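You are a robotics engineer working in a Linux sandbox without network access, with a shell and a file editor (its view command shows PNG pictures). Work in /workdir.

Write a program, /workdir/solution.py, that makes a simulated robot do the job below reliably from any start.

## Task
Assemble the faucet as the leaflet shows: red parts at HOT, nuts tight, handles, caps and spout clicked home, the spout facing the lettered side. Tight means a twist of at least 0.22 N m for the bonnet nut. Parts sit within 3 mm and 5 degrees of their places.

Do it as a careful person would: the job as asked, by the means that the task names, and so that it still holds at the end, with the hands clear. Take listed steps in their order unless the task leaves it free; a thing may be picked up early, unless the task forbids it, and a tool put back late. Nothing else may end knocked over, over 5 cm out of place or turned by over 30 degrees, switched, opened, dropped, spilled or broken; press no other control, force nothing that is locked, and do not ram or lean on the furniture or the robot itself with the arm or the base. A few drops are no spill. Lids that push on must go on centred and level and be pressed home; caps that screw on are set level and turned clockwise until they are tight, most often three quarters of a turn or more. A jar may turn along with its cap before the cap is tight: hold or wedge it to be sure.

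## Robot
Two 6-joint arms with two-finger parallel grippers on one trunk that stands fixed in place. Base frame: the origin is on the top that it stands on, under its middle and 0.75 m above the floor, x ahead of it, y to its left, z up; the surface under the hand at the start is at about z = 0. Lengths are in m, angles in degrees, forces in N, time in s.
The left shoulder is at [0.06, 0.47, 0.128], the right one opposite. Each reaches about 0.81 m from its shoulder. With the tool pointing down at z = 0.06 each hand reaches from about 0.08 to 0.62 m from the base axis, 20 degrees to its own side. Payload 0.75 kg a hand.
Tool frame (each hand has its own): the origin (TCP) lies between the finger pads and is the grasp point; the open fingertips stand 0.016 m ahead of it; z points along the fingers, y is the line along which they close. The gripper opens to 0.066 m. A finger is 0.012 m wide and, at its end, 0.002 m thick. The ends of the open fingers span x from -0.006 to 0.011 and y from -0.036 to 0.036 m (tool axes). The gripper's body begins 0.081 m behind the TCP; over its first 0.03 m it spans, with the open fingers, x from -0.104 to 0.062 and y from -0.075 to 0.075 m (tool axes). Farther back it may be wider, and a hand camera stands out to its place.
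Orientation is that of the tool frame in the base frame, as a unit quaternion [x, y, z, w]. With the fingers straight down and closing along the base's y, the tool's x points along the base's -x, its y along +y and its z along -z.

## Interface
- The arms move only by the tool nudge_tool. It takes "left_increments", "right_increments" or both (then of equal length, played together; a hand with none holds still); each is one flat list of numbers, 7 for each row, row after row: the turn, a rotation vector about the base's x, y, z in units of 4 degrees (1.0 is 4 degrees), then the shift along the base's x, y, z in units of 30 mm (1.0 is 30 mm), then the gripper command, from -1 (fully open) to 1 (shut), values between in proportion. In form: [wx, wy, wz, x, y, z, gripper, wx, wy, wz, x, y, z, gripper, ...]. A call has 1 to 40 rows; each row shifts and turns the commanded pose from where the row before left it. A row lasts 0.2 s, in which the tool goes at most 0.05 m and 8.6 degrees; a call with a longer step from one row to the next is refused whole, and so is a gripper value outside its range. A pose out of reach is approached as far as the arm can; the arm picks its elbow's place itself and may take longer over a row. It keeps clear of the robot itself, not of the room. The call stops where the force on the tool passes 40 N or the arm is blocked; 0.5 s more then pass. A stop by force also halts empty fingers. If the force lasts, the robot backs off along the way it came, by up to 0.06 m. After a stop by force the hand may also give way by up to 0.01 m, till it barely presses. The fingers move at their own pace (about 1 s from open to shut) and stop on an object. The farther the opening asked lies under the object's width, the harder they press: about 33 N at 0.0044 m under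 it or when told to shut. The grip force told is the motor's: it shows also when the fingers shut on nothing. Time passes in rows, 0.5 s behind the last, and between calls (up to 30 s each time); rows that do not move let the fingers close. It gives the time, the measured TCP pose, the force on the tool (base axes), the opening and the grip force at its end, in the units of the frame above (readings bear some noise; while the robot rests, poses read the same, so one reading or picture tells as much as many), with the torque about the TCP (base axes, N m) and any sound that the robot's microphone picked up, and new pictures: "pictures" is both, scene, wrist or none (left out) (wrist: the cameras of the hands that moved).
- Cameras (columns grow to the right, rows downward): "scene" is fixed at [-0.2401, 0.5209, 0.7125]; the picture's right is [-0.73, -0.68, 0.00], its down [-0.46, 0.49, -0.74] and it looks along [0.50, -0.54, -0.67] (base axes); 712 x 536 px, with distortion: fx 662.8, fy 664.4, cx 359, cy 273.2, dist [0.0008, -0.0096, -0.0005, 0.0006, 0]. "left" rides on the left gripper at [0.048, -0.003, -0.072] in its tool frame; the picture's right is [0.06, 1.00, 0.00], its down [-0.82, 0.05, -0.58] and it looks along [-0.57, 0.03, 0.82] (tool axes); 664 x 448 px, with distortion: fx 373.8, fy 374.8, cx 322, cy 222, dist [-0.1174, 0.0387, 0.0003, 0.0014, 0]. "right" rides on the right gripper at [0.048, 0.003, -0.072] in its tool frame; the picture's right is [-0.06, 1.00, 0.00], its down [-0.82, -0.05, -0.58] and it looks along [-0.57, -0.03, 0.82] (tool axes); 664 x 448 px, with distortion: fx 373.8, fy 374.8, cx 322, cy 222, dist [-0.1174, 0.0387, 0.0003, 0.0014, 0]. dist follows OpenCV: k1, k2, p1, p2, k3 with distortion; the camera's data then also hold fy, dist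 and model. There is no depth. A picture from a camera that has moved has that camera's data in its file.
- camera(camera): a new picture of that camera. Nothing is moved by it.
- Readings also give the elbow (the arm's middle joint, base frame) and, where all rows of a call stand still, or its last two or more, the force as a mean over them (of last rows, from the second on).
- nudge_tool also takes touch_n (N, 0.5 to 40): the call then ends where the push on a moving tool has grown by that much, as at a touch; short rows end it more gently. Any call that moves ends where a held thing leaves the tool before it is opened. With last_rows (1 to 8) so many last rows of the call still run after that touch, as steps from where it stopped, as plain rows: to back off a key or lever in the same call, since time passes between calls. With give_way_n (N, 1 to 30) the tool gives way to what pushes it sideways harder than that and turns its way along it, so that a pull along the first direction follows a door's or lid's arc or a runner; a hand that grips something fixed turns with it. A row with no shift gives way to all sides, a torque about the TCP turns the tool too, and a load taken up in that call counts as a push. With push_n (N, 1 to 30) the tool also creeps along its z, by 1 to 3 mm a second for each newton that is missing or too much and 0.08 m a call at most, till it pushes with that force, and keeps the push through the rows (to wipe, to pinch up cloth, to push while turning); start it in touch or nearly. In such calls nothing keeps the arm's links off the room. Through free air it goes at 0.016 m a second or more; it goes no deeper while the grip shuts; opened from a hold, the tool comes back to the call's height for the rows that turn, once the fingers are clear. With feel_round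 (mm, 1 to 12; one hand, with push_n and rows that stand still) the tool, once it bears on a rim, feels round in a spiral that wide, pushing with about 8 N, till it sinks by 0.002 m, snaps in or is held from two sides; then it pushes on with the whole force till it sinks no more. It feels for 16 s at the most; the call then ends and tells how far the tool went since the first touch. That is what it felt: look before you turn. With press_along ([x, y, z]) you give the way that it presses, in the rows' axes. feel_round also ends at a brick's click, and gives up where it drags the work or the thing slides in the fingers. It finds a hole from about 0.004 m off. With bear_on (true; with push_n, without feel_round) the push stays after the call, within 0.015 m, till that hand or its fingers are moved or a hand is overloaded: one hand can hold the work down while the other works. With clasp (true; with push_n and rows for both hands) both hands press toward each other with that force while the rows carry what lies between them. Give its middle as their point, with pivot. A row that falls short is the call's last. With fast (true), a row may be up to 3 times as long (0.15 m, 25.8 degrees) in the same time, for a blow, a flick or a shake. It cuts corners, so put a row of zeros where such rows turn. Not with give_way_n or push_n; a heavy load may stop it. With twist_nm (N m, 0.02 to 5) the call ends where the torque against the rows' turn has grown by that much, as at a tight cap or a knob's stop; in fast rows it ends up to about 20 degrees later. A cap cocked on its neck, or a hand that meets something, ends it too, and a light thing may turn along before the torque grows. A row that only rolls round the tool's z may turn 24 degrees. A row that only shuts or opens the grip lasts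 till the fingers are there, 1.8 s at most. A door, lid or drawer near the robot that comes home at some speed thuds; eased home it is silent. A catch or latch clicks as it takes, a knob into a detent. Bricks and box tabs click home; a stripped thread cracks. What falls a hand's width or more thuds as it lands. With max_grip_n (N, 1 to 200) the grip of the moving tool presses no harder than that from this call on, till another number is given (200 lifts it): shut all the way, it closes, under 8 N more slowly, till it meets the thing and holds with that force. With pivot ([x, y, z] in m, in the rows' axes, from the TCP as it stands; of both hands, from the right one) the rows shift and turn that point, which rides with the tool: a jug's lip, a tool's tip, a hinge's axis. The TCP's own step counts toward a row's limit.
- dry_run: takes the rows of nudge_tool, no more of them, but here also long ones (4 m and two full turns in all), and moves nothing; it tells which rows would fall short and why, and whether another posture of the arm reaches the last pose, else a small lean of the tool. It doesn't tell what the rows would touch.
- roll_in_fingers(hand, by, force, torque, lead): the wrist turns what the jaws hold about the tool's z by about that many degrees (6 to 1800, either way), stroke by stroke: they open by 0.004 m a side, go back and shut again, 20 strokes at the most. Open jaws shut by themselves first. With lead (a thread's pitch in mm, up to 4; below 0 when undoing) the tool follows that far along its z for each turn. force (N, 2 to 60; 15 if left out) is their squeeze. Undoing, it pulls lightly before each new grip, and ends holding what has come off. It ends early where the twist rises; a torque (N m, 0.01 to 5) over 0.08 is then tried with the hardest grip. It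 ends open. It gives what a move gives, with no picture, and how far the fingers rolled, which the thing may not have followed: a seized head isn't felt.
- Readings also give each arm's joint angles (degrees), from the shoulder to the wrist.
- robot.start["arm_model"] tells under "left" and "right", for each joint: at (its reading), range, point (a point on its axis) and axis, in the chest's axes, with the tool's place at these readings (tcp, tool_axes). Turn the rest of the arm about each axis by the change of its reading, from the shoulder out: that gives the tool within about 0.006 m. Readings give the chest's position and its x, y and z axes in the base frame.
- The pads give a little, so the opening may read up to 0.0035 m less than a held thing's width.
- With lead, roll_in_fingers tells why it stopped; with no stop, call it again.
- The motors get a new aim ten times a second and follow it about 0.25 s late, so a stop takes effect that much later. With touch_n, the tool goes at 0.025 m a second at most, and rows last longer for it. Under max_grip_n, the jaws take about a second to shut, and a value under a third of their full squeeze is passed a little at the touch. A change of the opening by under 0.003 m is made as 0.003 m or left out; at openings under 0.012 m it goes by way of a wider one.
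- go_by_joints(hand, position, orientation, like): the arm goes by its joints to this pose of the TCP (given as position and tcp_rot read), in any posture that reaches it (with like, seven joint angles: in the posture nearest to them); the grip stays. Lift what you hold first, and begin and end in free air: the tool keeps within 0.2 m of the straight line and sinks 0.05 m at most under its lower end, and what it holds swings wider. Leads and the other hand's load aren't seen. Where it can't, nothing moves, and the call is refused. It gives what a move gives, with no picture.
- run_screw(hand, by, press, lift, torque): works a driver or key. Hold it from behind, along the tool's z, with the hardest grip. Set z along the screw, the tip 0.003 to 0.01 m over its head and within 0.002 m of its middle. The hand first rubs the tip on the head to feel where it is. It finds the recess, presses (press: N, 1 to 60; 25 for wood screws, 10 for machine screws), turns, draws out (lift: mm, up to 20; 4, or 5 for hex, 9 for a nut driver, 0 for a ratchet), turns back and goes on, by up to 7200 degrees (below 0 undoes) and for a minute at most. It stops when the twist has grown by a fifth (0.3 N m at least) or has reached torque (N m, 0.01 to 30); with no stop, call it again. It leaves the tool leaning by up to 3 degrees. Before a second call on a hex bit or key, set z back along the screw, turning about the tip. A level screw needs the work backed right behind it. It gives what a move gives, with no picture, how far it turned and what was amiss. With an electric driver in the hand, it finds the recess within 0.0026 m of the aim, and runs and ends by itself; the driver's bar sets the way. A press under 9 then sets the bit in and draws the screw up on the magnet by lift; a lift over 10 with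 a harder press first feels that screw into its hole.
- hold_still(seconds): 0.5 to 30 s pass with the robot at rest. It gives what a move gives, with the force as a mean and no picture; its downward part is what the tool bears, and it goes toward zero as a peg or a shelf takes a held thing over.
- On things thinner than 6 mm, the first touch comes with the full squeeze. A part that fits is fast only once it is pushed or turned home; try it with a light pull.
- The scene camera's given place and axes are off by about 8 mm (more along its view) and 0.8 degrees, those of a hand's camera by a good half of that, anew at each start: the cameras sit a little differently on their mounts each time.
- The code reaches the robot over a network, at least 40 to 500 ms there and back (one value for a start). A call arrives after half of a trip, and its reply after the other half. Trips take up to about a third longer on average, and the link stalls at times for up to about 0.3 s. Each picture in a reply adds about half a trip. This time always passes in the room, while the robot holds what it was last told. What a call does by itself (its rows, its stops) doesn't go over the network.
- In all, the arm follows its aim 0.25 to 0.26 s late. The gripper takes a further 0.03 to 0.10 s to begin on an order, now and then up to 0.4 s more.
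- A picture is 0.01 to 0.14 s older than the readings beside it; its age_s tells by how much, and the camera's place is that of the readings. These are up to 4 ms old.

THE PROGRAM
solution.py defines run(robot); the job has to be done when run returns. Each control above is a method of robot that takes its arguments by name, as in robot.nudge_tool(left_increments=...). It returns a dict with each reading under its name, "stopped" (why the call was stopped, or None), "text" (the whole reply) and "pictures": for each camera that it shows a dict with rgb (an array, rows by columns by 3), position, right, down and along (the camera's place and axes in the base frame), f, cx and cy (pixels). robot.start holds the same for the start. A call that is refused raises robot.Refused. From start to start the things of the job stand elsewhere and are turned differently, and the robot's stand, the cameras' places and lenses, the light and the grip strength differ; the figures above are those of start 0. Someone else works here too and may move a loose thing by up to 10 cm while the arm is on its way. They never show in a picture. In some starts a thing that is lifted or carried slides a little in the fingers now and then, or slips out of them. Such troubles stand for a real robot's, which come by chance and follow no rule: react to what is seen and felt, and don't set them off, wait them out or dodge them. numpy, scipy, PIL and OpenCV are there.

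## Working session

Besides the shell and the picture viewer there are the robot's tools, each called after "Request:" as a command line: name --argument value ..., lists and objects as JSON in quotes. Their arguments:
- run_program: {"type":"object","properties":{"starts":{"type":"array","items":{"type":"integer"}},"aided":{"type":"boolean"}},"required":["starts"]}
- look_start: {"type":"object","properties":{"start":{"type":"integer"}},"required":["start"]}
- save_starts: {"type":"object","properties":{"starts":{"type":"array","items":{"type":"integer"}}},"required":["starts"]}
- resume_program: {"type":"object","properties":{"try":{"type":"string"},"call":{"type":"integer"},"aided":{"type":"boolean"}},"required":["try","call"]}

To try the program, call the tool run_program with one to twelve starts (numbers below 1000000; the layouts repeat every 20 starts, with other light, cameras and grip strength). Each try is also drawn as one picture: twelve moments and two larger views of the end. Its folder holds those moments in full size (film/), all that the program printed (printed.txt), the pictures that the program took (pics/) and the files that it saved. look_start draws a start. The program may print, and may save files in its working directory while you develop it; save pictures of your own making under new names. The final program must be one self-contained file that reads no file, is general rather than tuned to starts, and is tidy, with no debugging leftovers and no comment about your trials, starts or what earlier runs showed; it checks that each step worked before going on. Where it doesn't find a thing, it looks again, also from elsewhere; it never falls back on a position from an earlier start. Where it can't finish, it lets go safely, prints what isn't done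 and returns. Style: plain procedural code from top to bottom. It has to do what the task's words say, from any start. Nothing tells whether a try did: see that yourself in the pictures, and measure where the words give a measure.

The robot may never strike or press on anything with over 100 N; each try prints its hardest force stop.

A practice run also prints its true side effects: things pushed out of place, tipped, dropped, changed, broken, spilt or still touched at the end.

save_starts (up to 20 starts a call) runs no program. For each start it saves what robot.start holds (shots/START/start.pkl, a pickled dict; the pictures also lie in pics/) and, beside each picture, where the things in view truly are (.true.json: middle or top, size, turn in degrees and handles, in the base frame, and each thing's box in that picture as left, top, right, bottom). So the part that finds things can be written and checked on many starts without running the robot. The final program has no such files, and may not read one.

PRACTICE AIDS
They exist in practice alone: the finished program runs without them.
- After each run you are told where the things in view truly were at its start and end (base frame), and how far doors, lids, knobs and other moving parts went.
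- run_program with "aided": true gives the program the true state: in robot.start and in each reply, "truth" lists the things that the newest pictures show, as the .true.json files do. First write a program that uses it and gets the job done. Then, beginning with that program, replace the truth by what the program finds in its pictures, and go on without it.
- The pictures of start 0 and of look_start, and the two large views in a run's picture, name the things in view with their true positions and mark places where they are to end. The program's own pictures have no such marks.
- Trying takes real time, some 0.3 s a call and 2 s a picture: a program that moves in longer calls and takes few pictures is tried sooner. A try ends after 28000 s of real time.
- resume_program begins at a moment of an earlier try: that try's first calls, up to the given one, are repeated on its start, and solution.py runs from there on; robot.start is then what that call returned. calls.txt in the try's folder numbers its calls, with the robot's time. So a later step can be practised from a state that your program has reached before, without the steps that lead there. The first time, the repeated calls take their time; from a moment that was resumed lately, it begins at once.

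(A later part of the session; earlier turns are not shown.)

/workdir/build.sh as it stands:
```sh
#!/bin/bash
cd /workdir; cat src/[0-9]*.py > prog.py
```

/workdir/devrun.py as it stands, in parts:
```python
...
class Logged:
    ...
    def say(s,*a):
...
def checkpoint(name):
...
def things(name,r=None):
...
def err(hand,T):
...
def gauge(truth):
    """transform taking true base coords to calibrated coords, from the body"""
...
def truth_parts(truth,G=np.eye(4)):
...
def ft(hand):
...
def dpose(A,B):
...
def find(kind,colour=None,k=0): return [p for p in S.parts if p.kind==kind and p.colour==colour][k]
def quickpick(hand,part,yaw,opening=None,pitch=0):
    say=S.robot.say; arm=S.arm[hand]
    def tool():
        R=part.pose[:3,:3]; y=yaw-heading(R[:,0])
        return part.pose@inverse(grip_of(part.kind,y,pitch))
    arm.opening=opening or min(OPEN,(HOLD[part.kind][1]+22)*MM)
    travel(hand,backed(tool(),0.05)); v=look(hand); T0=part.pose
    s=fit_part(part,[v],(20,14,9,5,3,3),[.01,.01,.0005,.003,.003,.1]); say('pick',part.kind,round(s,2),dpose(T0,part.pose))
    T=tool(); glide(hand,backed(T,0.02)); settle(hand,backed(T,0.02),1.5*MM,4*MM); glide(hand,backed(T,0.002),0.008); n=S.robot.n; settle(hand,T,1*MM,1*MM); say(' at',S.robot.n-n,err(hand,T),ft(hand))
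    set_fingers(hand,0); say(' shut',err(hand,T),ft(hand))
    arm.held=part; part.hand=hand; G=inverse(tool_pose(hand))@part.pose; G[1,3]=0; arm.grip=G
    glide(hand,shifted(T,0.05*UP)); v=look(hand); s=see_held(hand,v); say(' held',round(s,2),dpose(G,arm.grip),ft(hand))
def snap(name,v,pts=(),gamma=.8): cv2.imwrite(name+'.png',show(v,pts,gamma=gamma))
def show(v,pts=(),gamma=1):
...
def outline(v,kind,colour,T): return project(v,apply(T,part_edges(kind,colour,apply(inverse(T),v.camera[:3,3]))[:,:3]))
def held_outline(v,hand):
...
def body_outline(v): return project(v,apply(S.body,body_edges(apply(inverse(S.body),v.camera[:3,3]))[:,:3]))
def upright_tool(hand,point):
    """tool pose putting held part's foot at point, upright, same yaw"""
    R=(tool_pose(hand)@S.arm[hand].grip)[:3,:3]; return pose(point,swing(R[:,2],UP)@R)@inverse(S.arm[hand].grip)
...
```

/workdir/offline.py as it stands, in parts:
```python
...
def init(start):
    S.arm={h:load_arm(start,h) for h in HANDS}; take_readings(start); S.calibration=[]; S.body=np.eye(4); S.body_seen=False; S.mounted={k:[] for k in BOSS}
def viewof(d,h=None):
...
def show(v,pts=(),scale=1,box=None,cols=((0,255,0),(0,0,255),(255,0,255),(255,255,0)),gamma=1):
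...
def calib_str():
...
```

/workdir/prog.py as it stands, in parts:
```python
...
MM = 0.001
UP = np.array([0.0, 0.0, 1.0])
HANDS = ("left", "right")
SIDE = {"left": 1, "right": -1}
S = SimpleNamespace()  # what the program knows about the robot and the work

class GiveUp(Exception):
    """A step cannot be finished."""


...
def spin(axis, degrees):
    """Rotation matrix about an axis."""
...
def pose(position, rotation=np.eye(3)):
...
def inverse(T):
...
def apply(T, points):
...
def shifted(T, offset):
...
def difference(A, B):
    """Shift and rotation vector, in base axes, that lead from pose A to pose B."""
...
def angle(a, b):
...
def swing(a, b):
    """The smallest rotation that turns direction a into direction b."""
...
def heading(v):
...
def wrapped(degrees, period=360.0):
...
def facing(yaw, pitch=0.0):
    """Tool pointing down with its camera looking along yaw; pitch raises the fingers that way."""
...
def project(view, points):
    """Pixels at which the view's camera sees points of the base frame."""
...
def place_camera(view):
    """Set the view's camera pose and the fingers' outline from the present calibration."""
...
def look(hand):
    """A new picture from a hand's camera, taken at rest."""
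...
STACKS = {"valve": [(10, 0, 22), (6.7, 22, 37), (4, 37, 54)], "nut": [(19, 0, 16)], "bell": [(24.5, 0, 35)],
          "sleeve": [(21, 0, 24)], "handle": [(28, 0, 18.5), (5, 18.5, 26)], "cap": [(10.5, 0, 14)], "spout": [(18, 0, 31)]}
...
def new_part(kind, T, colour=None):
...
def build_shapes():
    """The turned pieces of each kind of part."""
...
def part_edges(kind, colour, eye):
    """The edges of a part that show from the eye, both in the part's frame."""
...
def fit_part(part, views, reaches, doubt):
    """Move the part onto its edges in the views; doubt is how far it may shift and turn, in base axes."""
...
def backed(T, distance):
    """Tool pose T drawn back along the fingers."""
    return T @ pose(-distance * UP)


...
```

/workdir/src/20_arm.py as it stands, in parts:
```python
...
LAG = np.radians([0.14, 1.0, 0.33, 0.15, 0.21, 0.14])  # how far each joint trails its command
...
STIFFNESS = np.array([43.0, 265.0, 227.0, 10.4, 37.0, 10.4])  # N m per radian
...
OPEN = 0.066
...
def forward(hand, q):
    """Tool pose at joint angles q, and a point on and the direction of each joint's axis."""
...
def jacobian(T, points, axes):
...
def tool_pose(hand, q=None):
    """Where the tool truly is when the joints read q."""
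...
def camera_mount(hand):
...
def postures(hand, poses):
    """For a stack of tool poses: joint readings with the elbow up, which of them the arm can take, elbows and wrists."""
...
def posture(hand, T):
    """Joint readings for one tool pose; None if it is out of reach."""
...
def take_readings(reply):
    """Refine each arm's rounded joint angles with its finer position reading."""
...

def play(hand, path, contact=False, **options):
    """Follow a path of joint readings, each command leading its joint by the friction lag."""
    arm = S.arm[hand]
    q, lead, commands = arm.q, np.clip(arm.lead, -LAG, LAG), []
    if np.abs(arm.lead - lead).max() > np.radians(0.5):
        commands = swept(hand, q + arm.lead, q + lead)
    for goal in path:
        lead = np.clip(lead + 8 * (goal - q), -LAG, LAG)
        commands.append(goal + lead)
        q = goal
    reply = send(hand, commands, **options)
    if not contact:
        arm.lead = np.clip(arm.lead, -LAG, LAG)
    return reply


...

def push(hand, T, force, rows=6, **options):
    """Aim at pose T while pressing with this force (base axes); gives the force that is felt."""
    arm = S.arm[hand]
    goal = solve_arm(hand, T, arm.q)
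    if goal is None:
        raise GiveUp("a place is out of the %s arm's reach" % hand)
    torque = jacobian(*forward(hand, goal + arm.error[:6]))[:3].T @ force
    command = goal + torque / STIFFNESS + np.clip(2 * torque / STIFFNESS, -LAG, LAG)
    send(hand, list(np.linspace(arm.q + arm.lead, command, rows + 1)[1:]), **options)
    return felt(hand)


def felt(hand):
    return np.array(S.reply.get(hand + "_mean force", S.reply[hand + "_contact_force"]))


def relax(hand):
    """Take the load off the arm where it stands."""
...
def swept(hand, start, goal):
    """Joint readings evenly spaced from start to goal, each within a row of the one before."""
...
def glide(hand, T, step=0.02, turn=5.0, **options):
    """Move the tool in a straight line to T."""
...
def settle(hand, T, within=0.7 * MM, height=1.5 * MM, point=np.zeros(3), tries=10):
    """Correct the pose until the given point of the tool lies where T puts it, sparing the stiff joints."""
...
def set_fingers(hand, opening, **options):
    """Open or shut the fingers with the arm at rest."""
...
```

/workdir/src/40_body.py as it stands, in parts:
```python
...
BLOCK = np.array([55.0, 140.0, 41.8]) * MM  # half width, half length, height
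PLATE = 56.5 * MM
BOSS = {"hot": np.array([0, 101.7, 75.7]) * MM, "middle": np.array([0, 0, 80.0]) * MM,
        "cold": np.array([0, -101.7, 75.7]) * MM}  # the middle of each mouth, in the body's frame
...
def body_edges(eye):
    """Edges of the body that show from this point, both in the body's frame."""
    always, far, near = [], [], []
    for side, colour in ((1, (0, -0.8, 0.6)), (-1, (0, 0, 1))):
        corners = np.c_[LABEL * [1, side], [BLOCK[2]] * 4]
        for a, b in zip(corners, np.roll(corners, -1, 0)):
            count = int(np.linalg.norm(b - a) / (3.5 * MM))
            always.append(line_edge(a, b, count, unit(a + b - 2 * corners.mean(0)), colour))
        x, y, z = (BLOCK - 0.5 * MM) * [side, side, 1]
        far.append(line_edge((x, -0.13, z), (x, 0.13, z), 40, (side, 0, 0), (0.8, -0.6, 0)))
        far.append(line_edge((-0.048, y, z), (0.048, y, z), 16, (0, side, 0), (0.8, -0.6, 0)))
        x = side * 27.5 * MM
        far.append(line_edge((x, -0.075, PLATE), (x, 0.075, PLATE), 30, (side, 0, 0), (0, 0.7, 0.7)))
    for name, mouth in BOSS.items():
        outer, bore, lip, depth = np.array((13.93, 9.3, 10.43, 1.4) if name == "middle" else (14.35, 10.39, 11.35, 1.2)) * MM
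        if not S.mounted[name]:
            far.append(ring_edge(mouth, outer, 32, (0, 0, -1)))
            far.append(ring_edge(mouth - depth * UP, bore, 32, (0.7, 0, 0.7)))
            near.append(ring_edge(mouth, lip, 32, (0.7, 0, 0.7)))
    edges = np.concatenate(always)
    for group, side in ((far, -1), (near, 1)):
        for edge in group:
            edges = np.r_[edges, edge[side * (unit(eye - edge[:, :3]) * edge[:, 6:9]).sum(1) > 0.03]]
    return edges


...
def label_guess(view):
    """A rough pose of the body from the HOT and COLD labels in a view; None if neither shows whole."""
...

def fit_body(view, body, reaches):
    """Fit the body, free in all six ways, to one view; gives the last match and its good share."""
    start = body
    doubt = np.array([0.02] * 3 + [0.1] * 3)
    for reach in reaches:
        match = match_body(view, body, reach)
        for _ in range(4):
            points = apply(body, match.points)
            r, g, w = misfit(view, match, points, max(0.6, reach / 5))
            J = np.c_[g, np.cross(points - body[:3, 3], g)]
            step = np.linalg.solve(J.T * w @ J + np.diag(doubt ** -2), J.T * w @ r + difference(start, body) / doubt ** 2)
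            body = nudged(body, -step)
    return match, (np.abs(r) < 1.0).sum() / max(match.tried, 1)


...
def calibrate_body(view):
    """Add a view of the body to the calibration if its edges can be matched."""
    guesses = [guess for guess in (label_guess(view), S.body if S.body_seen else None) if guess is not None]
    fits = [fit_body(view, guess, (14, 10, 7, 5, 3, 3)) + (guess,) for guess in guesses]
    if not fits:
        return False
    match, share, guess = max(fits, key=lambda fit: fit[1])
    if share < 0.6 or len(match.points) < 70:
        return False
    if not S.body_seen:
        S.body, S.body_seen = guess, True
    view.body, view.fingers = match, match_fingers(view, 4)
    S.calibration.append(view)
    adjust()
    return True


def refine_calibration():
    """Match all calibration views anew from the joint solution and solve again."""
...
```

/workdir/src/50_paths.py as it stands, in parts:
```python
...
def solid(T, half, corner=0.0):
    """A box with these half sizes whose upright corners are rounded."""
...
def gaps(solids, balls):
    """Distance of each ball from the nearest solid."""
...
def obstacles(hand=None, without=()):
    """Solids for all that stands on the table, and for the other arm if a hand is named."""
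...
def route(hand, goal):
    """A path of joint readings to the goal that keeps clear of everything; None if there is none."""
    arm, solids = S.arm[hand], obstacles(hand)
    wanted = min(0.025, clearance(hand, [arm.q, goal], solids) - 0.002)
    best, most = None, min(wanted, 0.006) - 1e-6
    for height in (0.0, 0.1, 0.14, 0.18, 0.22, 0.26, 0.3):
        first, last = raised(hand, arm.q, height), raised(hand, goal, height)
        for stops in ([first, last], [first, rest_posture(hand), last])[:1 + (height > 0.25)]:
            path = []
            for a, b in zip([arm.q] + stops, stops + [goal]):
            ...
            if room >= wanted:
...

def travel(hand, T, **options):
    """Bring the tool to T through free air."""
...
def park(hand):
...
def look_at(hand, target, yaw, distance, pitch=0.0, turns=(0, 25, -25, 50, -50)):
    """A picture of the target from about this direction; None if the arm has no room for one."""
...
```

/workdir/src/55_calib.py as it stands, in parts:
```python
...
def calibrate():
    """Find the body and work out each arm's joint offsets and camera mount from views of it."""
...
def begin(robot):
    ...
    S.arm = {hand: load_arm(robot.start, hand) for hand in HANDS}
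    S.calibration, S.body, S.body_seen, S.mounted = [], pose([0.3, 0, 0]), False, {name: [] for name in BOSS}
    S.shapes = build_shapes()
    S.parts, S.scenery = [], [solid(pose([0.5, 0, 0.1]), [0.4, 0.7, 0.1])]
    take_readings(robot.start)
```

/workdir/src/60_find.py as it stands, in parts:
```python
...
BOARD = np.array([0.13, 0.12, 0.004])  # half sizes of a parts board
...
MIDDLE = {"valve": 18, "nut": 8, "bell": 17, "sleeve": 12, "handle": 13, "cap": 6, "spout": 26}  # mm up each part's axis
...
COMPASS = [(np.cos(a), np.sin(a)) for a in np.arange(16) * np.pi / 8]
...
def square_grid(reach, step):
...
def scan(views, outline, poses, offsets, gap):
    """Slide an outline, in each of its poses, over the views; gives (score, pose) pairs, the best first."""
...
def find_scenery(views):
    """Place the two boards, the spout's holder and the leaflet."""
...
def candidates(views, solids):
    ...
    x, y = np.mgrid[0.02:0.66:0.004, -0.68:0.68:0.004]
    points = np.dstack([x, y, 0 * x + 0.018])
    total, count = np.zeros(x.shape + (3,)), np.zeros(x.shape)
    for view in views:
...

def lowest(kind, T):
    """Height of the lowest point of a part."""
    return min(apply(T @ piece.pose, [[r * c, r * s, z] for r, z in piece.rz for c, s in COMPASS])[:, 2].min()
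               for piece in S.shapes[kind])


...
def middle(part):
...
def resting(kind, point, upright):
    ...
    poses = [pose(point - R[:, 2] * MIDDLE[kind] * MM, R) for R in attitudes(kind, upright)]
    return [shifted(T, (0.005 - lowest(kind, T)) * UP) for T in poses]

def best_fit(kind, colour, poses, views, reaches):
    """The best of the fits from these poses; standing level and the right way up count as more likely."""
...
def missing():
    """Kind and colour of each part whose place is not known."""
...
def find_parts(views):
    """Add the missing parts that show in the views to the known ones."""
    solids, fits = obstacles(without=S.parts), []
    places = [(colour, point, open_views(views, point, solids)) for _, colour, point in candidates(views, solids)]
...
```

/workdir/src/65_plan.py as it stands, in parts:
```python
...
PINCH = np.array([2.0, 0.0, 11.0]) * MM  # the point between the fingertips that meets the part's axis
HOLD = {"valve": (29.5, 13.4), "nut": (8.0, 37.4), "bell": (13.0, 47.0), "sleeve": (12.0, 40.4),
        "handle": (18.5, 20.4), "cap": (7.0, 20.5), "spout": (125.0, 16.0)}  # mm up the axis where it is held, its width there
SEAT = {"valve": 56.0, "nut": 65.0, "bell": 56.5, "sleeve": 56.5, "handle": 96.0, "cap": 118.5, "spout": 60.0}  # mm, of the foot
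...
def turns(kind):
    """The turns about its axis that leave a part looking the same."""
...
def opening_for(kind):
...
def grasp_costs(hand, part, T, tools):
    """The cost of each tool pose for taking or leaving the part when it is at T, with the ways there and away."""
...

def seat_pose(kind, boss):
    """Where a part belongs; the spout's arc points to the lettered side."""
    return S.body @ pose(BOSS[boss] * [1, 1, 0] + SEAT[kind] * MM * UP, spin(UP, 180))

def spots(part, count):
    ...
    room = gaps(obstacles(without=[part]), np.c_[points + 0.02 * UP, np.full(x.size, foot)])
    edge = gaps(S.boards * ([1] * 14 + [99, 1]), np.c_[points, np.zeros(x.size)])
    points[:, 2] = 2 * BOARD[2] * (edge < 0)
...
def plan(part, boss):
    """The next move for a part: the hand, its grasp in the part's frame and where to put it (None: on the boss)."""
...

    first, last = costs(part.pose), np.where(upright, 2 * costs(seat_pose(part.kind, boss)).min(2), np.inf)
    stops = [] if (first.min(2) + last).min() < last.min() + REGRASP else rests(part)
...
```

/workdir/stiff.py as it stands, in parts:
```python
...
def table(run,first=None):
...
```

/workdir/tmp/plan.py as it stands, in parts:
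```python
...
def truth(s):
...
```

```bash
cd /workdir
python3 - <<'EOF'
import glob
for f in glob.glob('src/*.py'):
    s=open(f).read()
    s=s.replace('''class GiveUp(Exception):
    """A step cannot be finished."""''','''class Trouble(Exception):
    """A step did not work; another attempt may mend it."""''').replace('GiveUp','Trouble')
    open(f,'w').write(s)

s=open('src/20_arm.py').read()
i=s.index('def push('); j=s.index('def felt(')
s=s[:i]+s[j:]
s=s.replace('''def play(hand, path, contact=False, **options):
    """Follow a path of joint readings, each command leading its joint by the friction lag."""
    arm = S.arm[hand]
    q, lead, commands = arm.q, np.clip(arm.lead, -LAG, LAG), []
    if np.abs(arm.lead - lead).max() > np.radians(0.5):
        commands = swept(hand, q + arm.lead, q + lead)
    for goal in path:
        lead = np.clip(lead + 8 * (goal - q), -LAG, LAG)
        commands.append(goal + lead)
        q = goal
''','''def play(hand, path, contact=False, force=0.0, **options):
    """Follow a path of joint readings, each command leading its joint by the friction lag, and press down with a force."""
    arm = S.arm[hand]
    q, lead, commands = arm.q, np.clip(arm.lead, -LAG, LAG), []
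    if np.abs(arm.lead - lead).max() > np.radians(0.5) and not force:
        commands = swept(hand, q + arm.lead, q + lead)
    load = jacobian(*forward(hand, q + arm.error[:6]))[2] * -force / STIFFNESS
    for goal in path:
        lead = np.clip(lead + 8 * (goal - q), -LAG, LAG)
        commands.append(goal + lead + load)
        q = goal
''')
open('src/20_arm.py','w').write(s)

s=open('src/40_body.py').read()
s=s.replace('''def fit_body(view, body, reaches):
    """Fit the body, free in all six ways, to one view; gives the last match and its good share."""
    start = body
    doubt = np.array([0.02] * 3 + [0.1] * 3)
''','''def fit_body(view, body, reaches, doubt=(0.02, 0.02, 0.02, 0.1, 0.1, 0.1)):
    """Fit the body to one view; gives the last match, its good share and the pose."""
    start, doubt = body, np.array(doubt)
''').replace('''    return match, (np.abs(r) < 1.0).sum() / max(match.tried, 1)
''','''    return match, (np.abs(r) < 1.0).sum() / max(match.tried, 1), body
''').replace("    match, share, guess = max(fits","    match, share, _, guess = max(fits")
s=s.replace("        if not S.mounted[name]:\n","        if not any(part.boss == name for part in S.parts):\n")
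open('src/40_body.py','w').write(s)

s=open('src/55_calib.py').read()
s=s.replace("S.calibration, S.body, S.body_seen, S.mounted = [], pose([0.3, 0, 0]), False, {name: [] for name in BOSS}","S.calibration, S.body, S.body_seen = [], pose([0.3, 0, 0]), False")
open('src/55_calib.py','w').write(s)

s=open('src/50_paths.py').read()
s=s.replace('''    for height in (0.0, 0.1, 0.14, 0.18, 0.22, 0.26, 0.3):
''','''    far = np.linalg.norm(tool_pose(hand)[:2, 3] - tool_pose(hand, goal)[:2, 3]) > 0.09
    for height in (0.0, 0.1, 0.14, 0.18, 0.22, 0.26, 0.3)[far:]:
''')
open('src/50_paths.py','w').write(s)

s=open('src/60_find.py').read()
s=s.replace('''    points = np.dstack([x, y, 0 * x + 0.018])
''','''    across, along, _ = np.abs(apply(inverse(S.body), np.dstack([x, y, 0 * x]))).transpose(2, 0, 1)
    points = np.dstack([x, y, 0.018 + ((across < BLOCK[0]) & (along < BLOCK[1])) * np.where(across < 0.03, PLATE, BLOCK[2])])
''').replace("shifted(T, (0.005 - lowest(kind, T)) * UP)","shifted(T, (point[2] - 0.014 - lowest(kind, T)) * UP)")
s=s.replace("solids, fits = obstacles(without=S.parts), []","solids, fits = obstacles(without=[part for part in S.parts if part.boss is None]), []")
s=s.replace('''def lowest(kind, T):
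    """Height of the lowest point of a part."""
    return min(apply(T @ piece.pose, [[r * c, r * s, z] for r, z in piece.rz for c, s in COMPASS])[:, 2].min()
               for piece in S.shapes[kind])
''','''def hull_points(kind, T):
    return np.concatenate([apply(T @ piece.pose, [[r * c, r * s, z] for r, z in piece.rz for c, s in COMPASS])
                           for piece in S.shapes[kind]])


def lowest(kind, T):
    return hull_points(kind, T)[:, 2].min()


def board_gap(points):
    """Level distance of points from the nearest board, below zero over one."""
    return gaps(S.boards * ([1] * 14 + [99, 1]), np.c_[points, np.zeros(len(points))])


def grounded(part):
    """The part's pose, with a small gap to the table or a board put down to the camera."""
    points = hull_points(part.kind, part.pose)
    gap = (points[:, 2] - 2 * BOARD[2] * (board_gap(points) < -0.002)).min()
    return shifted(part.pose, -gap * UP) if gap < 0.009 else part.pose
''')
open('src/60_find.py','w').write(s)

s=open('src/65_plan.py').read()
s=s.replace("edge = gaps(S.boards * ([1] * 14 + [99, 1]), np.c_[points, np.zeros(x.size)])","edge = board_gap(points)")
s=s.replace("first, last = costs(part.pose),","first, last = costs(grounded(part)),")
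open('src/65_plan.py','w').write(s)
EOF
cat > src/70_grasp.py <<'EOF'
# ---------------------------------------------------------------- taking parts and putting them down

def backed(T, distance):
    """Tool pose T drawn back along the fingers."""
    return T @ pose(-distance * UP)


def tool_yaw(T):
    return heading(np.cross(T[:3, 1], UP))


def other_hand(hand):
    return HANDS[1 - HANDS.index(hand)]


def name_of(part):
    return " ".join(filter(None, (part.colour, part.kind)))


def refit(part, views):
    """Correct a loose part's pose from fresh views, or strike it from the known ones if it is not there."""
    poses = [part.pose]
    if part.kind == "cap":
        poses.append(part.pose @ pose(2 * MIDDLE["cap"] * MM * UP, spin([1, 0, 0], 180)))
    ranked = scan(views, lambda eye: part_edges(part.kind, part.colour, eye), poses, square_grid(0.012, 0.002), 4)
    found = best_fit(part.kind, part.colour, [T for _, T in ranked], views, (14, 9, 6, 4, 3, 3))
    say("refit", name_of(part), round(found.share, 2), dpose(part.pose, found.pose), "tilt", round(angle(found.pose[:3, 2], UP)))  #dev
    for view in views: shot("refit", view, [outline(view, part.kind, part.colour, found.pose)])  #dev
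    if found.share < SURE[part.kind]:
        forget(part)
        raise Trouble("the %s is not where it was" % name_of(part))
    part.pose = found.pose


def forget(part):
    S.parts = [other for other in S.parts if other is not part]
    S.last_seen = middle(part)


def see_held(hand, view):
    """Measure how the held part sits in the fingers; it may have slid along the pads."""
    arm = S.arm[hand]
    inner = SimpleNamespace(**vars(view))
    inner.camera = camera_mount(hand)
    kind, colour = arm.held.kind, arm.held.colour
    hinge = pose(apply(arm.grip, MIDDLE[kind] * MM * UP) if kind != "spout" else PINCH)
    firm = new_part(kind, hinge @ inverse(hinge) @ arm.grip, colour)
    firm.share = fit_part(firm, [inner], (12, 8, 5, 3, 3), [2 * MM, 0.3 * MM, 0.6 * MM, 0.02, 0.03, 0.05])
    firm.evidence += 0.15 * abs(firm.evidence) + 3
    poses = [hinge @ pose([0, 0, z], spin([0, 1, 0], tilt)) @ inverse(hinge) @ arm.grip
             for z in (-0.003, 0, 0.003, 0.006, 0.009) for tilt in (-24, -12, 0, 12, 24)]
    fits = [firm]
    for _, T in scan([inner], lambda eye: part_edges(kind, colour, eye), poses, np.outer(np.arange(-4, 5), [1.5 * MM, 0, 0]), 4)[:3]:
        fits.append(new_part(kind, T, colour))
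        fits[-1].share = fit_part(fits[-1], [inner], (12, 8, 5, 3, 3), [4 * MM, 0.3 * MM, 4 * MM, 0.02, 0.2, 0.1])
    best = max(fits, key=lambda fit: fit.evidence)
    say("held", round(best.share, 2), "firm" if best is firm else "LOOSE", dpose(arm.grip, best.pose), [round(f.evidence) for f in fits], ft(hand), held_truth(hand, best.pose))  #dev
    shot("held", view, [outline(view, kind, colour, view.tool @ best.pose)])  #dev
    if abs(arm.width - HOLD[kind][1] * MM) > 0.005 or best.share < 0.6 * SURE[kind]:
        raise Trouble("the %s does not sit right in the fingers" % name_of(arm.held))
    arm.grip = best.pose


def approach(part, move):
    """Bring the open hand before the part and see it from there; whether the planned grasp still suits."""
    hand, before = move.hand, part.pose
    park(other_hand(hand))
    S.arm[hand].opening = opening_for(part.kind)
    T = part.pose @ move.grasp
    views = [look_at(hand, apply(T, PINCH), tool_yaw(T), 0.2 + 0.08 * (part.kind == "spout"), turns=(70, -70, 45, -45, 100, -100))]
    travel(hand, backed(T, 0.06))
    views = [view for view in views if view is not None] + [look(hand)]
    refit(part, views)
    fit_part(part, views[-1:], (5, 3, 3), [3 * MM, 3 * MM, 1 * MM, 1e-3, 1e-3, 0.03])
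    change = difference(before @ move.grasp, part.pose @ move.grasp)
    return np.linalg.norm(change[:3]) < 0.01 and np.linalg.norm(change[3:]) < np.radians(8)


def take(part, move):
    """Close the fingers on the part, lift it and see how it sits."""
    hand, arm = move.hand, S.arm[move.hand]
    T = part.pose @ move.grasp
    glide(hand, backed(T, 0.025))
    settle(hand, backed(T, 0.025), 1.5 * MM, 4 * MM)
    glide(hand, backed(T, 0.002), 0.008)
    settle(hand, T, 1 * MM, 1 * MM)
    say("at grasp", err(hand, T), ft(hand))  #dev
    set_fingers(hand, 0)
    grip = inverse(tool_pose(hand)) @ part.pose
    R = swing(grip[:3, 2], grip[:3, 2] * [1, 0, 1]) @ grip[:3, :3]
    centre = apply(move.grasp, PINCH)
    arm.grip = pose(apply(grip, centre) * [1, 0, 1] - R @ centre, R)
    arm.held, part.hand, part.boss = part, hand, None
    say("shut", err(hand, T), ft(hand))  #dev
    if abs(arm.width - HOLD[part.kind][1] * MM) > 0.005:
        let_go(hand)
        raise Trouble("the fingers missed the %s" % name_of(part))
    glide(hand, shifted(tool_pose(hand), 0.05 * UP))
    see_held(hand, look(hand))


def let_go(hand):
    """Open the fingers where they are and draw them back."""
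    arm = S.arm[hand]
    part, arm.held = arm.held, None
    part.pose, part.hand = tool_pose(hand) @ arm.grip, None
    relax(hand)
    set_fingers(hand, max(opening_for(part.kind), min(OPEN, arm.width + 0.012)))
    T = tool_pose(hand)
    glide(hand, backed(T, 0.045) if posture(hand, backed(T, 0.045)) is not None else shifted(T, 0.045 * UP))


def best_turn(hand, T):
    """Of the poses that look like T, the one in which the arm best leaves its part."""
    arm = S.arm[hand]
    poses = T @ turns(arm.held.kind)
    costs = grasp_costs(hand, arm.held, T, poses @ inverse(arm.grip))
    if not np.isfinite(costs.min()):
        raise Trouble("the %s arm cannot place the %s as it holds it" % (hand, name_of(arm.held)))
    return poses[costs.argmin()]


def put_down(hand, place):
    """Set the held part down on the table."""
    arm = S.arm[hand]
    T = best_turn(hand, place) @ inverse(arm.grip)
    travel(hand, shifted(T, 0.05 * UP))
    see_held(hand, look(hand))
    T = best_turn(hand, place) @ inverse(arm.grip)
    travel(hand, shifted(T, 0.05 * UP))
    glide(hand, shifted(T, 0.009 * UP))
    settle(hand, shifted(T, 0.009 * UP), 2 * MM, 3 * MM)
    glide(hand, shifted(T, -0.01 * UP), 0.003, touch_n=4)
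    say("down", err(hand, T), ft(hand))  #dev
    part = arm.held
    let_go(hand)
    part.pose = grounded(part)
EOF
cat > src/75_mount.py <<'EOF'
# ---------------------------------------------------------------- mounting parts on the body

ENTRY = {"valve": 76, "nut": 110, "bell": 110, "sleeve": 80, "handle": 110, "cap": 122.5, "spout": 80}  # mm: the foot first meets something
CLICKS = {"handle": 27, "cap": 24, "spout": 30}  # the hardest push, in N, on the parts that click home


def hide_held(view):
    """A copy of the view in which what the hand holds counts as covered."""
    arm = S.arm[view.hand]
    view = SimpleNamespace(**vars(view))
    if arm.held is not None:
        eye = apply(inverse(view.tool @ arm.grip), view.camera[:3, 3])
        pixels = project(view, apply(view.tool @ arm.grip, part_edges(arm.held.kind, arm.held.colour, eye)[:, :3]))
        hull = [cv2.convexHull(np.clip(pixels, -2000, 2000).astype(np.int32))]
        view.covered = cv2.polylines(cv2.fillPoly(view.covered.copy(), hull, 255), hull, True, 255, 9)
    return view


def see_body(view):
    """Correct the body's place, which a push or a person may have changed; whether the view shows it."""
    view = hide_held(view)
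    guesses = [S.body] + [guess for guess in [label_guess(view)] if guess is not None]
    fits = [fit_body(view, guess, reaches, (0.01, 0.01, 1e-4, 1e-3, 1e-3, 0.05))
            for guess in guesses for reaches in ((4, 3, 3), (20, 14, 9, 5, 3, 3))]
    match, share, body = max(fits, key=lambda fit: fit[1] * fit[0].tried)
    say("body", round(share, 2), match.tried, dpose(S.body, body))  #dev
    if share < 0.35 or share * match.tried < 25:
        shot("nobody", view, [body_outline(view)])  #dev
        return False
    for part in S.parts:
        if part.boss is not None:
            part.pose = body @ inverse(S.body) @ part.pose
    S.body = body
    return True


def find_body(hand):
    """Look for the body from higher up."""
    for x, y in ((0, 0.05), (0, -0.03), (0.07, 0.12), (-0.07, 0.12)):
        view = look_at(hand, apply(S.body, [x, y * SIDE[hand], 0.04]), 0, 0.3)
        if view is not None and see_body(view):
            return
    raise Trouble("the faucet body is not to be seen")


def hover(hand, boss, yaw=0):
    """Hold the part centred over its boss; gives the tool pose at which it will be seated."""
    arm = S.arm[hand]
    kind = arm.held.kind
    lift = (ENTRY[kind] + 12 - SEAT[kind]) * MM * UP
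    turn = inverse(S.body) @ best_turn(hand, seat_pose(kind, boss, yaw))
    for _ in range(5):
        T = S.body @ turn @ inverse(arm.grip)
        travel(hand, shifted(T, lift))
        view = look(hand)
        see_held(hand, view)
        if not see_body(view):
            find_body(hand)
            continue
        aimed, T = T, S.body @ turn @ inverse(arm.grip)
        shot("hover", view, [body_outline(view), held_outline(view, hand)])  #dev
        if np.linalg.norm(apply(T, arm.grip[:3, 3]) - apply(aimed, arm.grip[:3, 3])) < 0.003:
            settle(hand, shifted(T, lift), 0.7 * MM, 4 * MM, arm.grip[:3, 3])
            return T
    raise Trouble("the %s cannot be brought over its place" % name_of(arm.held))


def sink(hand, T, hardest, slack=0.0):
    """Lower the tool to T, leaning on it by degrees where it is held up; gives the height left and whether it clicked."""
    force, height = 0.0, tool_pose(hand)[2, 3] - T[2, 3]
    for _ in range(60):
        step = 0.001 if force else 0.004
        reply = glide(hand, shifted(T, max(height - step, -0.001 - slack) * UP), 0.003, contact=True, force=force)
        gained, height = height - (tool_pose(hand)[2, 3] - T[2, 3]), tool_pose(hand)[2, 3] - T[2, 3]
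        say("   sink", force, err(hand, T), ft(hand))  #dev
        if reply.get("heard") == "snap":
            return height, True
        force = force + 3 if gained < 0.0012 or height < 0.001 else max(force - 3, 0.0)
        if reply["stopped"] or height < -0.003 - slack or max(force, felt(hand)[2] - 6) > (hardest if height < 0.007 + slack else 12):
            break
    return height, False


def seat(hand, boss):
    """Lower the held part onto its boss, press it home and let go; whether it clicked."""
    arm = S.arm[hand]
    part = arm.held
    rest = 0.005 * (part.kind == "nut")
    for offset in [(0, 0), (0, 0), (1.5, 0), (-1.5, 0), (0, 1.5), (0, -1.5)]:
        T = shifted(hover(hand, boss), np.array([*offset, 0]) * MM + rest * UP)
        height, clicked = sink(hand, T, CLICKS.get(part.kind, 6))
        if arm.held is None or clicked or height < (0.005 if part.kind in CLICKS else 0.0025):
            break
        say("STUCK", height)  #dev
        relax(hand)
        glide(hand, shifted(T, (ENTRY[part.kind] + 12 - SEAT[part.kind]) * MM * UP), 0.008)
    else:
        raise Trouble("the %s does not go onto its place" % name_of(part))
    let_go(hand)
    part.boss = boss
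    return clicked


def measure(hand, part):
    """Look at a mounted part from two sides; gives its height over its seat, its lean and its turn."""
    home = seat_pose(part.kind, part.boss)
    target = apply(home, (STACKS[part.kind][-1][2] - 5 if part.kind != "spout" else 110) * MM * UP)
    yaw, distance = tool_yaw(tool_pose(hand)), 0.25 if part.kind == "spout" else 0.17
    views = [look_at(hand, target, yaw + turn, distance, 10) for turn in (-35, 35)]
    views = [view for view in views if view is not None]
    if not views or not (see_body(views[-1]) or see_body(views[0])):
        raise Trouble("the %s cannot be checked" % name_of(part))
    home, fits = seat_pose(part.kind, part.boss), []
    for height in (0, 3, 6, 10, 15, 20):
        fits.append(new_part(part.kind, shifted(home, height * MM * UP), part.colour))
        fits[-1].share = fit_part(fits[-1], views, (8, 5, 3, 3), [1.5 * MM, 1.5 * MM, 4 * MM, 0.04, 0.04, 0.15])
    found = max(fits, key=lambda fit: fit.evidence)
    say("measure", name_of(part), round(found.share, 2), dpose(home, found.pose), [round(f.evidence) for f in fits], seat_truth(part))  #dev
    for view in views: shot("measure", view, [outline(view, part.kind, part.colour, found.pose)])  #dev
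    if found.share < 0.55 * SURE[part.kind]:
        forget(part)
        raise Trouble("the %s is not on its place" % name_of(part))
    part.pose = found.pose
    return found.pose[2, 3] - home[2, 3], angle(found.pose[:3, 2], UP), wrapped(heading(found.pose[:3, 0]) - heading(home[:3, 0]))


def upright_grasp(part, height, point):
    """The hand and upright tool pose that best put this point of the tool on the part's axis at this height."""
    tools = np.array([part.pose @ pose(height * MM * UP, facing(yaw)) @ pose(-point) for yaw in range(0, 360, 15)])
    costs = np.array([grasp_costs(hand, part, part.pose, tools) + postures(hand, tools)[0][:, 5] ** 2 for hand in HANDS])
    if not np.isfinite(costs.min()):
        raise Trouble("no hand reaches the %s from above" % name_of(part))
    k, turn = np.unravel_index(costs.argmin(), costs.shape)
    return HANDS[k], tools[turn]


def tighten(part):
    """Roll the nut down until the twist has twice risen to the torque asked for."""
    rolled, stops = 0.0, 0
    while stops < 2:
        if rolled > 2500:
            raise Trouble("the nut does not come tight")
        part.pose = shifted(seat_pose("nut", part.boss), max(4.6 - rolled / 240, 0) * MM * UP)
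        hand, T = upright_grasp(part, HOLD["nut"][0] + 1, PINCH * [0, 0, 1])
        grasp = inverse(S.body) @ T
        park(other_hand(hand))
        S.arm[hand].opening = 0.056
        travel(hand, backed(T, 0.03))
        if not see_body(look(hand)):
            travel(hand, backed(T, 0.06))
            find_body(hand)
            continue
        T = S.body @ grasp
        glide(hand, backed(T, 0.002), 0.008)
        settle(hand, T, 0.6 * MM, 1.2 * MM)
        reply = S.robot.roll_in_fingers(hand=hand, by=360, force=20, torque=0.3, lead=1.5)
        take_readings(reply)
        rolled += max(reply["fingers rolled"], 90 * (reply["stopped"] is not None))
        stops += "rose to the torque" in (reply["stopped"] or "")
        say("rolled", reply["fingers rolled"], reply["strokes"], err(hand, T), ft(hand))  #dev
        glide(hand, backed(T, 0.03))
    return hand
EOF
cat > src/90_main.py <<'EOF'
# ---------------------------------------------------------------- the job

STEPS = [("valve", "red", "hot"), ("valve", "blue", "cold"), ("nut", None, "hot"), ("nut", None, "cold"),
         ("sleeve", None, "middle"), ("bell", None, "hot"), ("bell", None, "cold"), ("handle", None, "hot"),
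         ("handle", None, "cold"), ("cap", "red", "hot"), ("cap", "blue", "cold"), ("spout", None, "middle")]
NEAR = ((-0.11, 0.28, 0), (0.03, 0.28, 0), (0.16, 0.26, 0), (0.03, 0.13, -90), (0.03, 0.27, -90), (0.02, 0.41, -90))
WIDE = ((-0.12, 0.05, 0), (0.1, 0.05, 0), (-0.12, 0.12, -90), (0.14, 0.12, -90), (0.17, 0.3, -60), (0.1, 0.46, 0), (0.1, 0.44, 60))


def survey(targets):
    """Pictures of the table from above; each target is x, y and yaw in the body's frame, mirrored for the right hand."""
    views = []
    for hand in HANDS:
        park(other_hand(hand))
        S.arm[hand].opening = OPEN
        views += [look_at(hand, apply(S.body, [x, y * SIDE[hand], 0]), yaw * SIDE[hand], 0.36) for x, y, yaw in targets]
    return [view for view in views if view is not None]


def first_look():
    """Calibrate, and find the boards, the leaflet and the parts."""
    calibrate()
    S.scenery = [solid(S.body @ pose([0, 0, 0.11]), [0.5, 0.6, 0.11]), solid(S.body @ pose([0.4, 0, 0.14]), [0.18, 0.4, 0.14])]
    views = survey(NEAR)
    for view in views:
        calibrate_body(place_camera(view))
    refine_calibration()
    views = [place_camera(view) for view in views]
    find_scenery(views)
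    find_parts(views)
    say(calib_str()); say("missing", missing())  #dev


def search():
    """Look for the missing parts, first round the place where one was lost and then everywhere."""
    views = []
    if S.last_seen is not None:
        target = S.last_seen * [1, 1, 0]
        hand = "left" if target[1] > 0 else "right"
        park(other_hand(hand))
        S.arm[hand].opening = OPEN
        views = [view for view in (look_at(hand, target, yaw * SIDE[hand], 0.36) for yaw in (0, -90)) if view is not None]
        S.last_seen = None
        if views:
            find_parts(views)
    for targets in (NEAR, WIDE):
        if missing():
            views += survey(targets)
            find_parts(views)
    say("after search missing", missing())  #dev


def fetch(kind, colour, boss):
    """Get a part into a hand that can mount it, putting it down and taking it anew as often as that needs."""
    for _ in range(8):
        loose = [part for part in S.parts if (part.kind, part.colour, part.boss) == (kind, colour, None)]
        if not loose:
            search()
            loose = [part for part in S.parts if (part.kind, part.colour, part.boss) == (kind, colour, None)]
        moves = [(plan(part, boss), part) for part in loose]
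        moves = [(move, part) for move, part in moves if move is not None]
        if not moves:
            for part in loose:
                forget(part)
            raise Trouble("no %s is found within reach" % kind)
        move, part = min(moves, key=lambda pair: pair[0].cost)
        say("PLAN", name_of(part), boss, move.hand, round(move.cost, 1), "tilt", round(angle((part.pose @ move.grasp)[:3, 2], -UP)), "at", part.pose[:3, 3].round(3), "to", None if move.stop is None else move.stop[:3, 3].round(3))  #dev
        if approach(part, move):
            take(part, move)
            if move.stop is None:
                return move.hand
            put_down(move.hand, move.stop)
    raise Trouble("the %s cannot be brought to hand" % kind)


def mount(kind, colour, boss):
    """Do one step of the leaflet and check it."""
    hand = fetch(kind, colour, boss)
    part = S.arm[hand].held
    clicked = seat(hand, boss)
    if kind == "nut":
        hand = tighten(part)
    height, lean, turn = measure(hand, part)
    say("RESULT", name_of(part), boss, clicked, round(height * 1e3, 1), round(lean, 1), round(turn, 1))  #dev


def run(robot):
    begin(robot)
    first_look()
    checkpoint("found")  #dev
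    work(0)


def work(first):
    for k, step in list(enumerate(STEPS))[first:]:
        mount(*step)
        checkpoint("step%d" % (k + 1))  #dev
    for hand in HANDS:
        park(hand)
EOF
python3 - <<'EOF'
s=open('/workdir/src/65_plan.py').read()
s=s.replace('def seat_pose(kind, boss):','def seat_pose(kind, boss, yaw=0):').replace("SEAT[kind] * MM * UP, spin(UP, 180))","SEAT[kind] * MM * UP, spin(UP, 180 + yaw))")
open('/workdir/src/65_plan.py','w').write(s)
s=open('/workdir/src/60_find.py').read()
s=s.replace("KIT = (",'''SURE = {"valve": 0.35, "nut": 0.4, "bell": 0.35, "sleeve": 0.35, "handle": 0.3, "cap": 0.4, "spout": 0.3}  # least share of edges from near by
KIT = (''',1)
open('/workdir/src/60_find.py','w').write(s)
s=open('/workdir/src/55_calib.py').read()
s=s.replace("    S.shapes = build_shapes()\n","    S.shapes, S.last_seen = build_shapes(), None\n")
open('/workdir/src/55_calib.py','w').write(s)
s=open('/workdir/devrun.py').read()
i=s.index('def quickpick'); j=s.index('def snap(')
s=s[:i]+s[j:]
i=s.index('def upright_tool')
s=s[:i]+'''def say(*a): S.robot.say(*a)
def shot(name,v,pts=()):
    os.makedirs('shots',exist_ok=True); cv2.imwrite(f'shots/{S.robot.n:04d}_{len(os.listdir("shots")):03d}_{name}.jpg',show(v,pts,gamma=.8))
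def true_of(part,near):
    T=S.robot.truth
    if not T or not things('faucet body',T): return None
    c=[q for q in truth_parts(T,gauge(T)) if (q.kind,q.colour)==(part.kind,part.colour)]
    return min(c,key=lambda q:np.linalg.norm(q.centre-near)) if c else None
def centre_of(kind,T): return apply(T,[0.0465,0,0.095]) if kind=='spout' else apply(T,STACKS[kind][-1][2]/2*MM*UP)
def held_truth(hand,G):
    p=S.arm[hand].held; T=tool_pose(hand)@G; c=centre_of(p.kind,T); q=true_of(p,c)
    return '' if q is None else f"TRUTH d{((q.centre-c)*1e3).round(1)} tilt {q.truth['tilt']} vs {angle(T[:3,2],UP):.0f}"
def seat_truth(p):
    c=centre_of(p.kind,seat_pose(p.kind,p.boss)); q=true_of(p,c)
    return '' if q is None else f"TRUTH d{((q.centre-c)*1e3).round(1)} tilt {q.truth['tilt']} yaw {q.truth['yaw']-things('faucet body')[0]['yaw']}"
for _n in 'say shot err ft dpose outline held_outline body_outline checkpoint calib_str held_truth seat_truth'.split(): setattr(P,_n,globals()[_n])
def guarded(f,*a):
    try: f(*a)
    except Exception: say(traceback.format_exc())
'''
open('/workdir/devrun.py','w').write(s)
EOF
./build.sh; cat > solution.py <<'EOF'
import sys; sys.path.insert(0,'/workdir')
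from devrun import *
def run(robot):
    guarded(P.run,Logged(robot))
EOF
python3 -c "import solution"; sed -i 's/S.mounted={k:\[\] for k in BOSS}/S.parts=[]/' offline.py
```

```text
(no output)
```

Request:
run_program --starts '[0,1]' --aided true

```text
start 0: the program ran to its end; ended at 0 s after 0 calls; force stops 0; side effects: none; picture: runs/023_start0/film.png
truly, at the start (base frame, m): faucet body middle [0.26, -0.02, 0.04], turned -90.0 degrees; hot valve middle [0.354, 0.219, 0.035], turned -68.0 degrees; bell cover middle [0.415, 0.171, 0.026], turned -165.0 degrees; cold valve middle [0.185, 0.178, 0.035], turned 103.0 degrees; bell cover middle [0.158, 0.317, 0.024], turned -9.0 degrees; spout sleeve middle [0.206, -0.391, 0.02], turned -83.0 degrees; bonnet nut middle [0.279, 0.159, 0.016], turned 32.0 degrees; cross handle middle [0.268, -0.214, 0.021], turned 102.0 degrees; hot index cap middle [0.174, -0.305, 0.015], turned -168.0 degrees; bonnet nut middle [0.285, 0.235, 0.016], turned -23.0 degrees; cross handle middle [0.319, -0.381, 0.021], turned -112.0 degrees; cold index cap middle [0.15, -0.238, 0.007], turned 45.0 degrees; gooseneck spout middle [0.388, -0.277, 0.104], turned 1.0 degrees; faucet valve board middle [0.295, 0.27, 0.004], turned -90.0 degrees; faucet leaflet middle [0.565, -0.023, 0.133], turned -90.0 degrees; faucet trim board middle [0.298, -0.304, 0.015], turned -89.0 degrees
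truly, at the end (base frame, m): faucet body middle [0.26, -0.02, 0.04], turned -90.0 degrees; hot valve middle [0.354, 0.219, 0.035], turned -68.0 degrees; bell cover middle [0.415, 0.171, 0.026], turned -165.0 degrees; cold valve middle [0.185, 0.178, 0.035], turned 103.0 degrees; bell cover middle [0.158, 0.317, 0.024], turned -9.0 degrees; spout sleeve middle [0.206, -0.391, 0.02], turned -83.0 degrees; bonnet nut middle [0.279, 0.159, 0.016], turned 32.0 degrees; cross handle middle [0.268, -0.214, 0.021], turned 102.0 degrees; hot index cap middle [0.174, -0.305, 0.015], turned -168.0 degrees; bonnet nut middle [0.285, 0.235, 0.016], turned -23.0 degrees; cross handle middle [0.319, -0.381, 0.021], turned -112.0 degrees; cold index cap middle [0.15, -0.238, 0.007], turned 45.0 degrees; gooseneck spout middle [0.388, -0.277, 0.104], turned 1.0 degrees; faucet valve board middle [0.295, 0.27, 0.004], turned -90.0 degrees; faucet leaflet middle [0.565, -0.023, 0.133], turned -90.0 degrees; faucet trim board middle [0.298, -0.304, 0.015], turned -89.0 degrees

start 1: the program ran to its end; ended at 0 s after 0 calls; force stops 0; side effects: none; picture: runs/023_start1/film.png
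truly, at the start (base frame, m): faucet body middle [0.31, -0.07, 0.04], turned -90.0 degrees; hot valve middle [0.453, 0.306, 0.035], turned 9.0 degrees; bell cover middle [0.47, 0.236, 0.026], turned -138.0 degrees; cold valve middle [0.422, 0.052, 0.01], turned 2.0 degrees; bell cover middle [0.269, 0.139, 0.026], turned -177.0 degrees; spout sleeve middle [0.223, -0.451, 0.02], turned -1.0 degrees; bonnet nut middle [0.365, 0.204, 0.016], turned -24.0 degrees; cross handle middle [0.361, -0.294, 0.021], turned -97.0 degrees; hot index cap middle [0.231, -0.378, 0.015], turned -86.0 degrees; bonnet nut middle [0.321, 0.289, 0.016], turned -7.0 degrees; cross handle middle [0.327, -0.44, 0.021], turned 83.0 degrees; cold index cap middle [0.277, -0.278, 0.015], turned -97.0 degrees; gooseneck spout middle [0.444, -0.351, 0.104], turned -7.0 degrees; faucet valve board middle [0.345, 0.223, 0.004], turned -90.0 degrees; faucet leaflet middle [0.621, -0.035, 0.133], turned -91.0 degrees; faucet trim board middle [0.352, -0.363, 0.015], turned -97.0 degrees
truly, at the end (base frame, m): faucet body middle [0.31, -0.07, 0.04], turned -90.0 degrees; hot valve middle [0.453, 0.306, 0.035], turned 9.0 degrees; bell cover middle [0.47, 0.236, 0.026], turned -138.0 degrees; cold valve middle [0.422, 0.052, 0.01], turned 2.0 degrees; bell cover middle [0.269, 0.139, 0.026], turned -177.0 degrees; spout sleeve middle [0.223, -0.451, 0.02], turned -1.0 degrees; bonnet nut middle [0.365, 0.204, 0.016], turned -24.0 degrees; cross handle middle [0.361, -0.294, 0.021], turned -97.0 degrees; hot index cap middle [0.231, -0.378, 0.015], turned -86.0 degrees; bonnet nut middle [0.321, 0.289, 0.016], turned -7.0 degrees; cross handle middle [0.327, -0.44, 0.021], turned 83.0 degrees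; cold index cap middle [0.277, -0.278, 0.015], turned -97.0 degrees; gooseneck spout middle [0.444, -0.351, 0.104], turned -7.0 degrees; faucet valve board middle [0.345, 0.223, 0.004], turned -90.0 degrees; faucet leaflet middle [0.621, -0.035, 0.133], turned -91.0 degrees; faucet trim board middle [0.352, -0.363, 0.015], turned -97.0 degrees
```

```bash
cd /workdir; cat runs/023_start0/dev.txt | tail -20
```

```text
  File "/workdir/prog.py", line 1703, in run
    first_look()
    ~~~~~~~~~~^^
  File "/workdir/prog.py", line 1636, in first_look
    calibrate()
    ~~~~~~~~~^^
  File "/workdir/prog.py", line 928, in calibrate
    park(hand)
    ~~~~^^^^^^
  File "/workdir/prog.py", line 896, in park
    travel(hand, rest_pose(hand))
    ~~~~~~^^^^^^^^^^^^^^^^^^^^^^^
  File "/workdir/prog.py", line 877, in travel
    path = None if goal is None else route(hand, goal)
                                     ~~~~~^^^^^^^^^^^^
  File "/workdir/prog.py", line 859, in route
    for height in (0.0, 0.1, 0.14, 0.18, 0.22, 0.26, 0.3)[far:]:
                  ~~~~~~~~~~~~~~~~~~~~~~~~~~~~~~~~~~~~~~~^^^^^^
TypeError: slice indices must be integers or None or have an __index__ method
```

```bash
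cd /workdir; sed -i 's/0.26, 0.3)\[far:\]:/0.26, 0.3)[int(far):]:/' src/50_paths.py; ./build.sh; wc -l prog.py src/*; python3 -m pyflakes prog.py 2>&1 | head -3
```

```text
  1713 prog.py
    90 src/10_geom.py
   223 src/20_arm.py
   141 src/30_see.py
   164 src/40_body.py
   129 src/45_parts.py
   175 src/50_paths.py
    38 src/55_calib.py
   215 src/60_find.py
   140 src/65_plan.py
   137 src/70_grasp.py
   162 src/75_mount.py
    99 src/90_main.py
  3426 total
python3.13: No module named pyflakes
```

Request:
run_program --starts '[0]' --aided true

```text
start 0: the program ran to its end; ended at 927 s after 493 calls; force stops 0; side effects: none; picture: runs/024_start0/film.png
truly, at the start (base frame, m): faucet body middle [0.26, -0.02, 0.04], turned -90.0 degrees; hot valve middle [0.354, 0.219, 0.035], turned -68.0 degrees; bell cover middle [0.415, 0.171, 0.026], turned -165.0 degrees; cold valve middle [0.185, 0.178, 0.035], turned 103.0 degrees; bell cover middle [0.158, 0.317, 0.024], turned -9.0 degrees; spout sleeve middle [0.206, -0.391, 0.02], turned -83.0 degrees; bonnet nut middle [0.279, 0.159, 0.016], turned 32.0 degrees; cross handle middle [0.268, -0.214, 0.021], turned 102.0 degrees; hot index cap middle [0.174, -0.305, 0.015], turned -168.0 degrees; bonnet nut middle [0.285, 0.235, 0.016], turned -23.0 degrees; cross handle middle [0.319, -0.381, 0.021], turned -112.0 degrees; cold index cap middle [0.15, -0.238, 0.007], turned 45.0 degrees; gooseneck spout middle [0.388, -0.277, 0.104], turned 1.0 degrees; faucet valve board middle [0.295, 0.27, 0.004], turned -90.0 degrees; faucet leaflet middle [0.565, -0.023, 0.133], turned -90.0 degrees; faucet trim board middle [0.298, -0.304, 0.015], turned -89.0 degrees
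truly, at the end (base frame, m): faucet body middle [0.259, -0.02, 0.04], turned -90.0 degrees; hot valve middle [0.259, 0.082, 0.083], turned -60.0 degrees; bell cover middle [0.415, 0.171, 0.026], turned -165.0 degrees; cold valve middle [0.258, -0.121, 0.083], turned -158.0 degrees; bell cover middle [0.158, 0.317, 0.024], turned -9.0 degrees; spout sleeve middle [0.258, -0.02, 0.068], turned 114.0 degrees; bonnet nut middle [0.258, -0.122, 0.073], turned -67.0 degrees; cross handle middle [0.268, -0.214, 0.021], turned 102.0 degrees; hot index cap middle [0.174, -0.305, 0.015], turned -168.0 degrees; bonnet nut middle [0.259, 0.082, 0.073], turned -76.0 degrees; cross handle middle [0.319, -0.381, 0.021], turned -112.0 degrees; cold index cap middle [0.15, -0.238, 0.007], turned 45.0 degrees; gooseneck spout middle [0.388, -0.277, 0.104], turned 1.0 degrees; faucet valve board middle [0.295, 0.27, 0.004], turned -90.0 degrees; faucet trim board middle [0.298, -0.304, 0.015], turned -89.0 degrees; salt mill middle [0.64, -0.55, 0.09], turned -90.0 degrees
```

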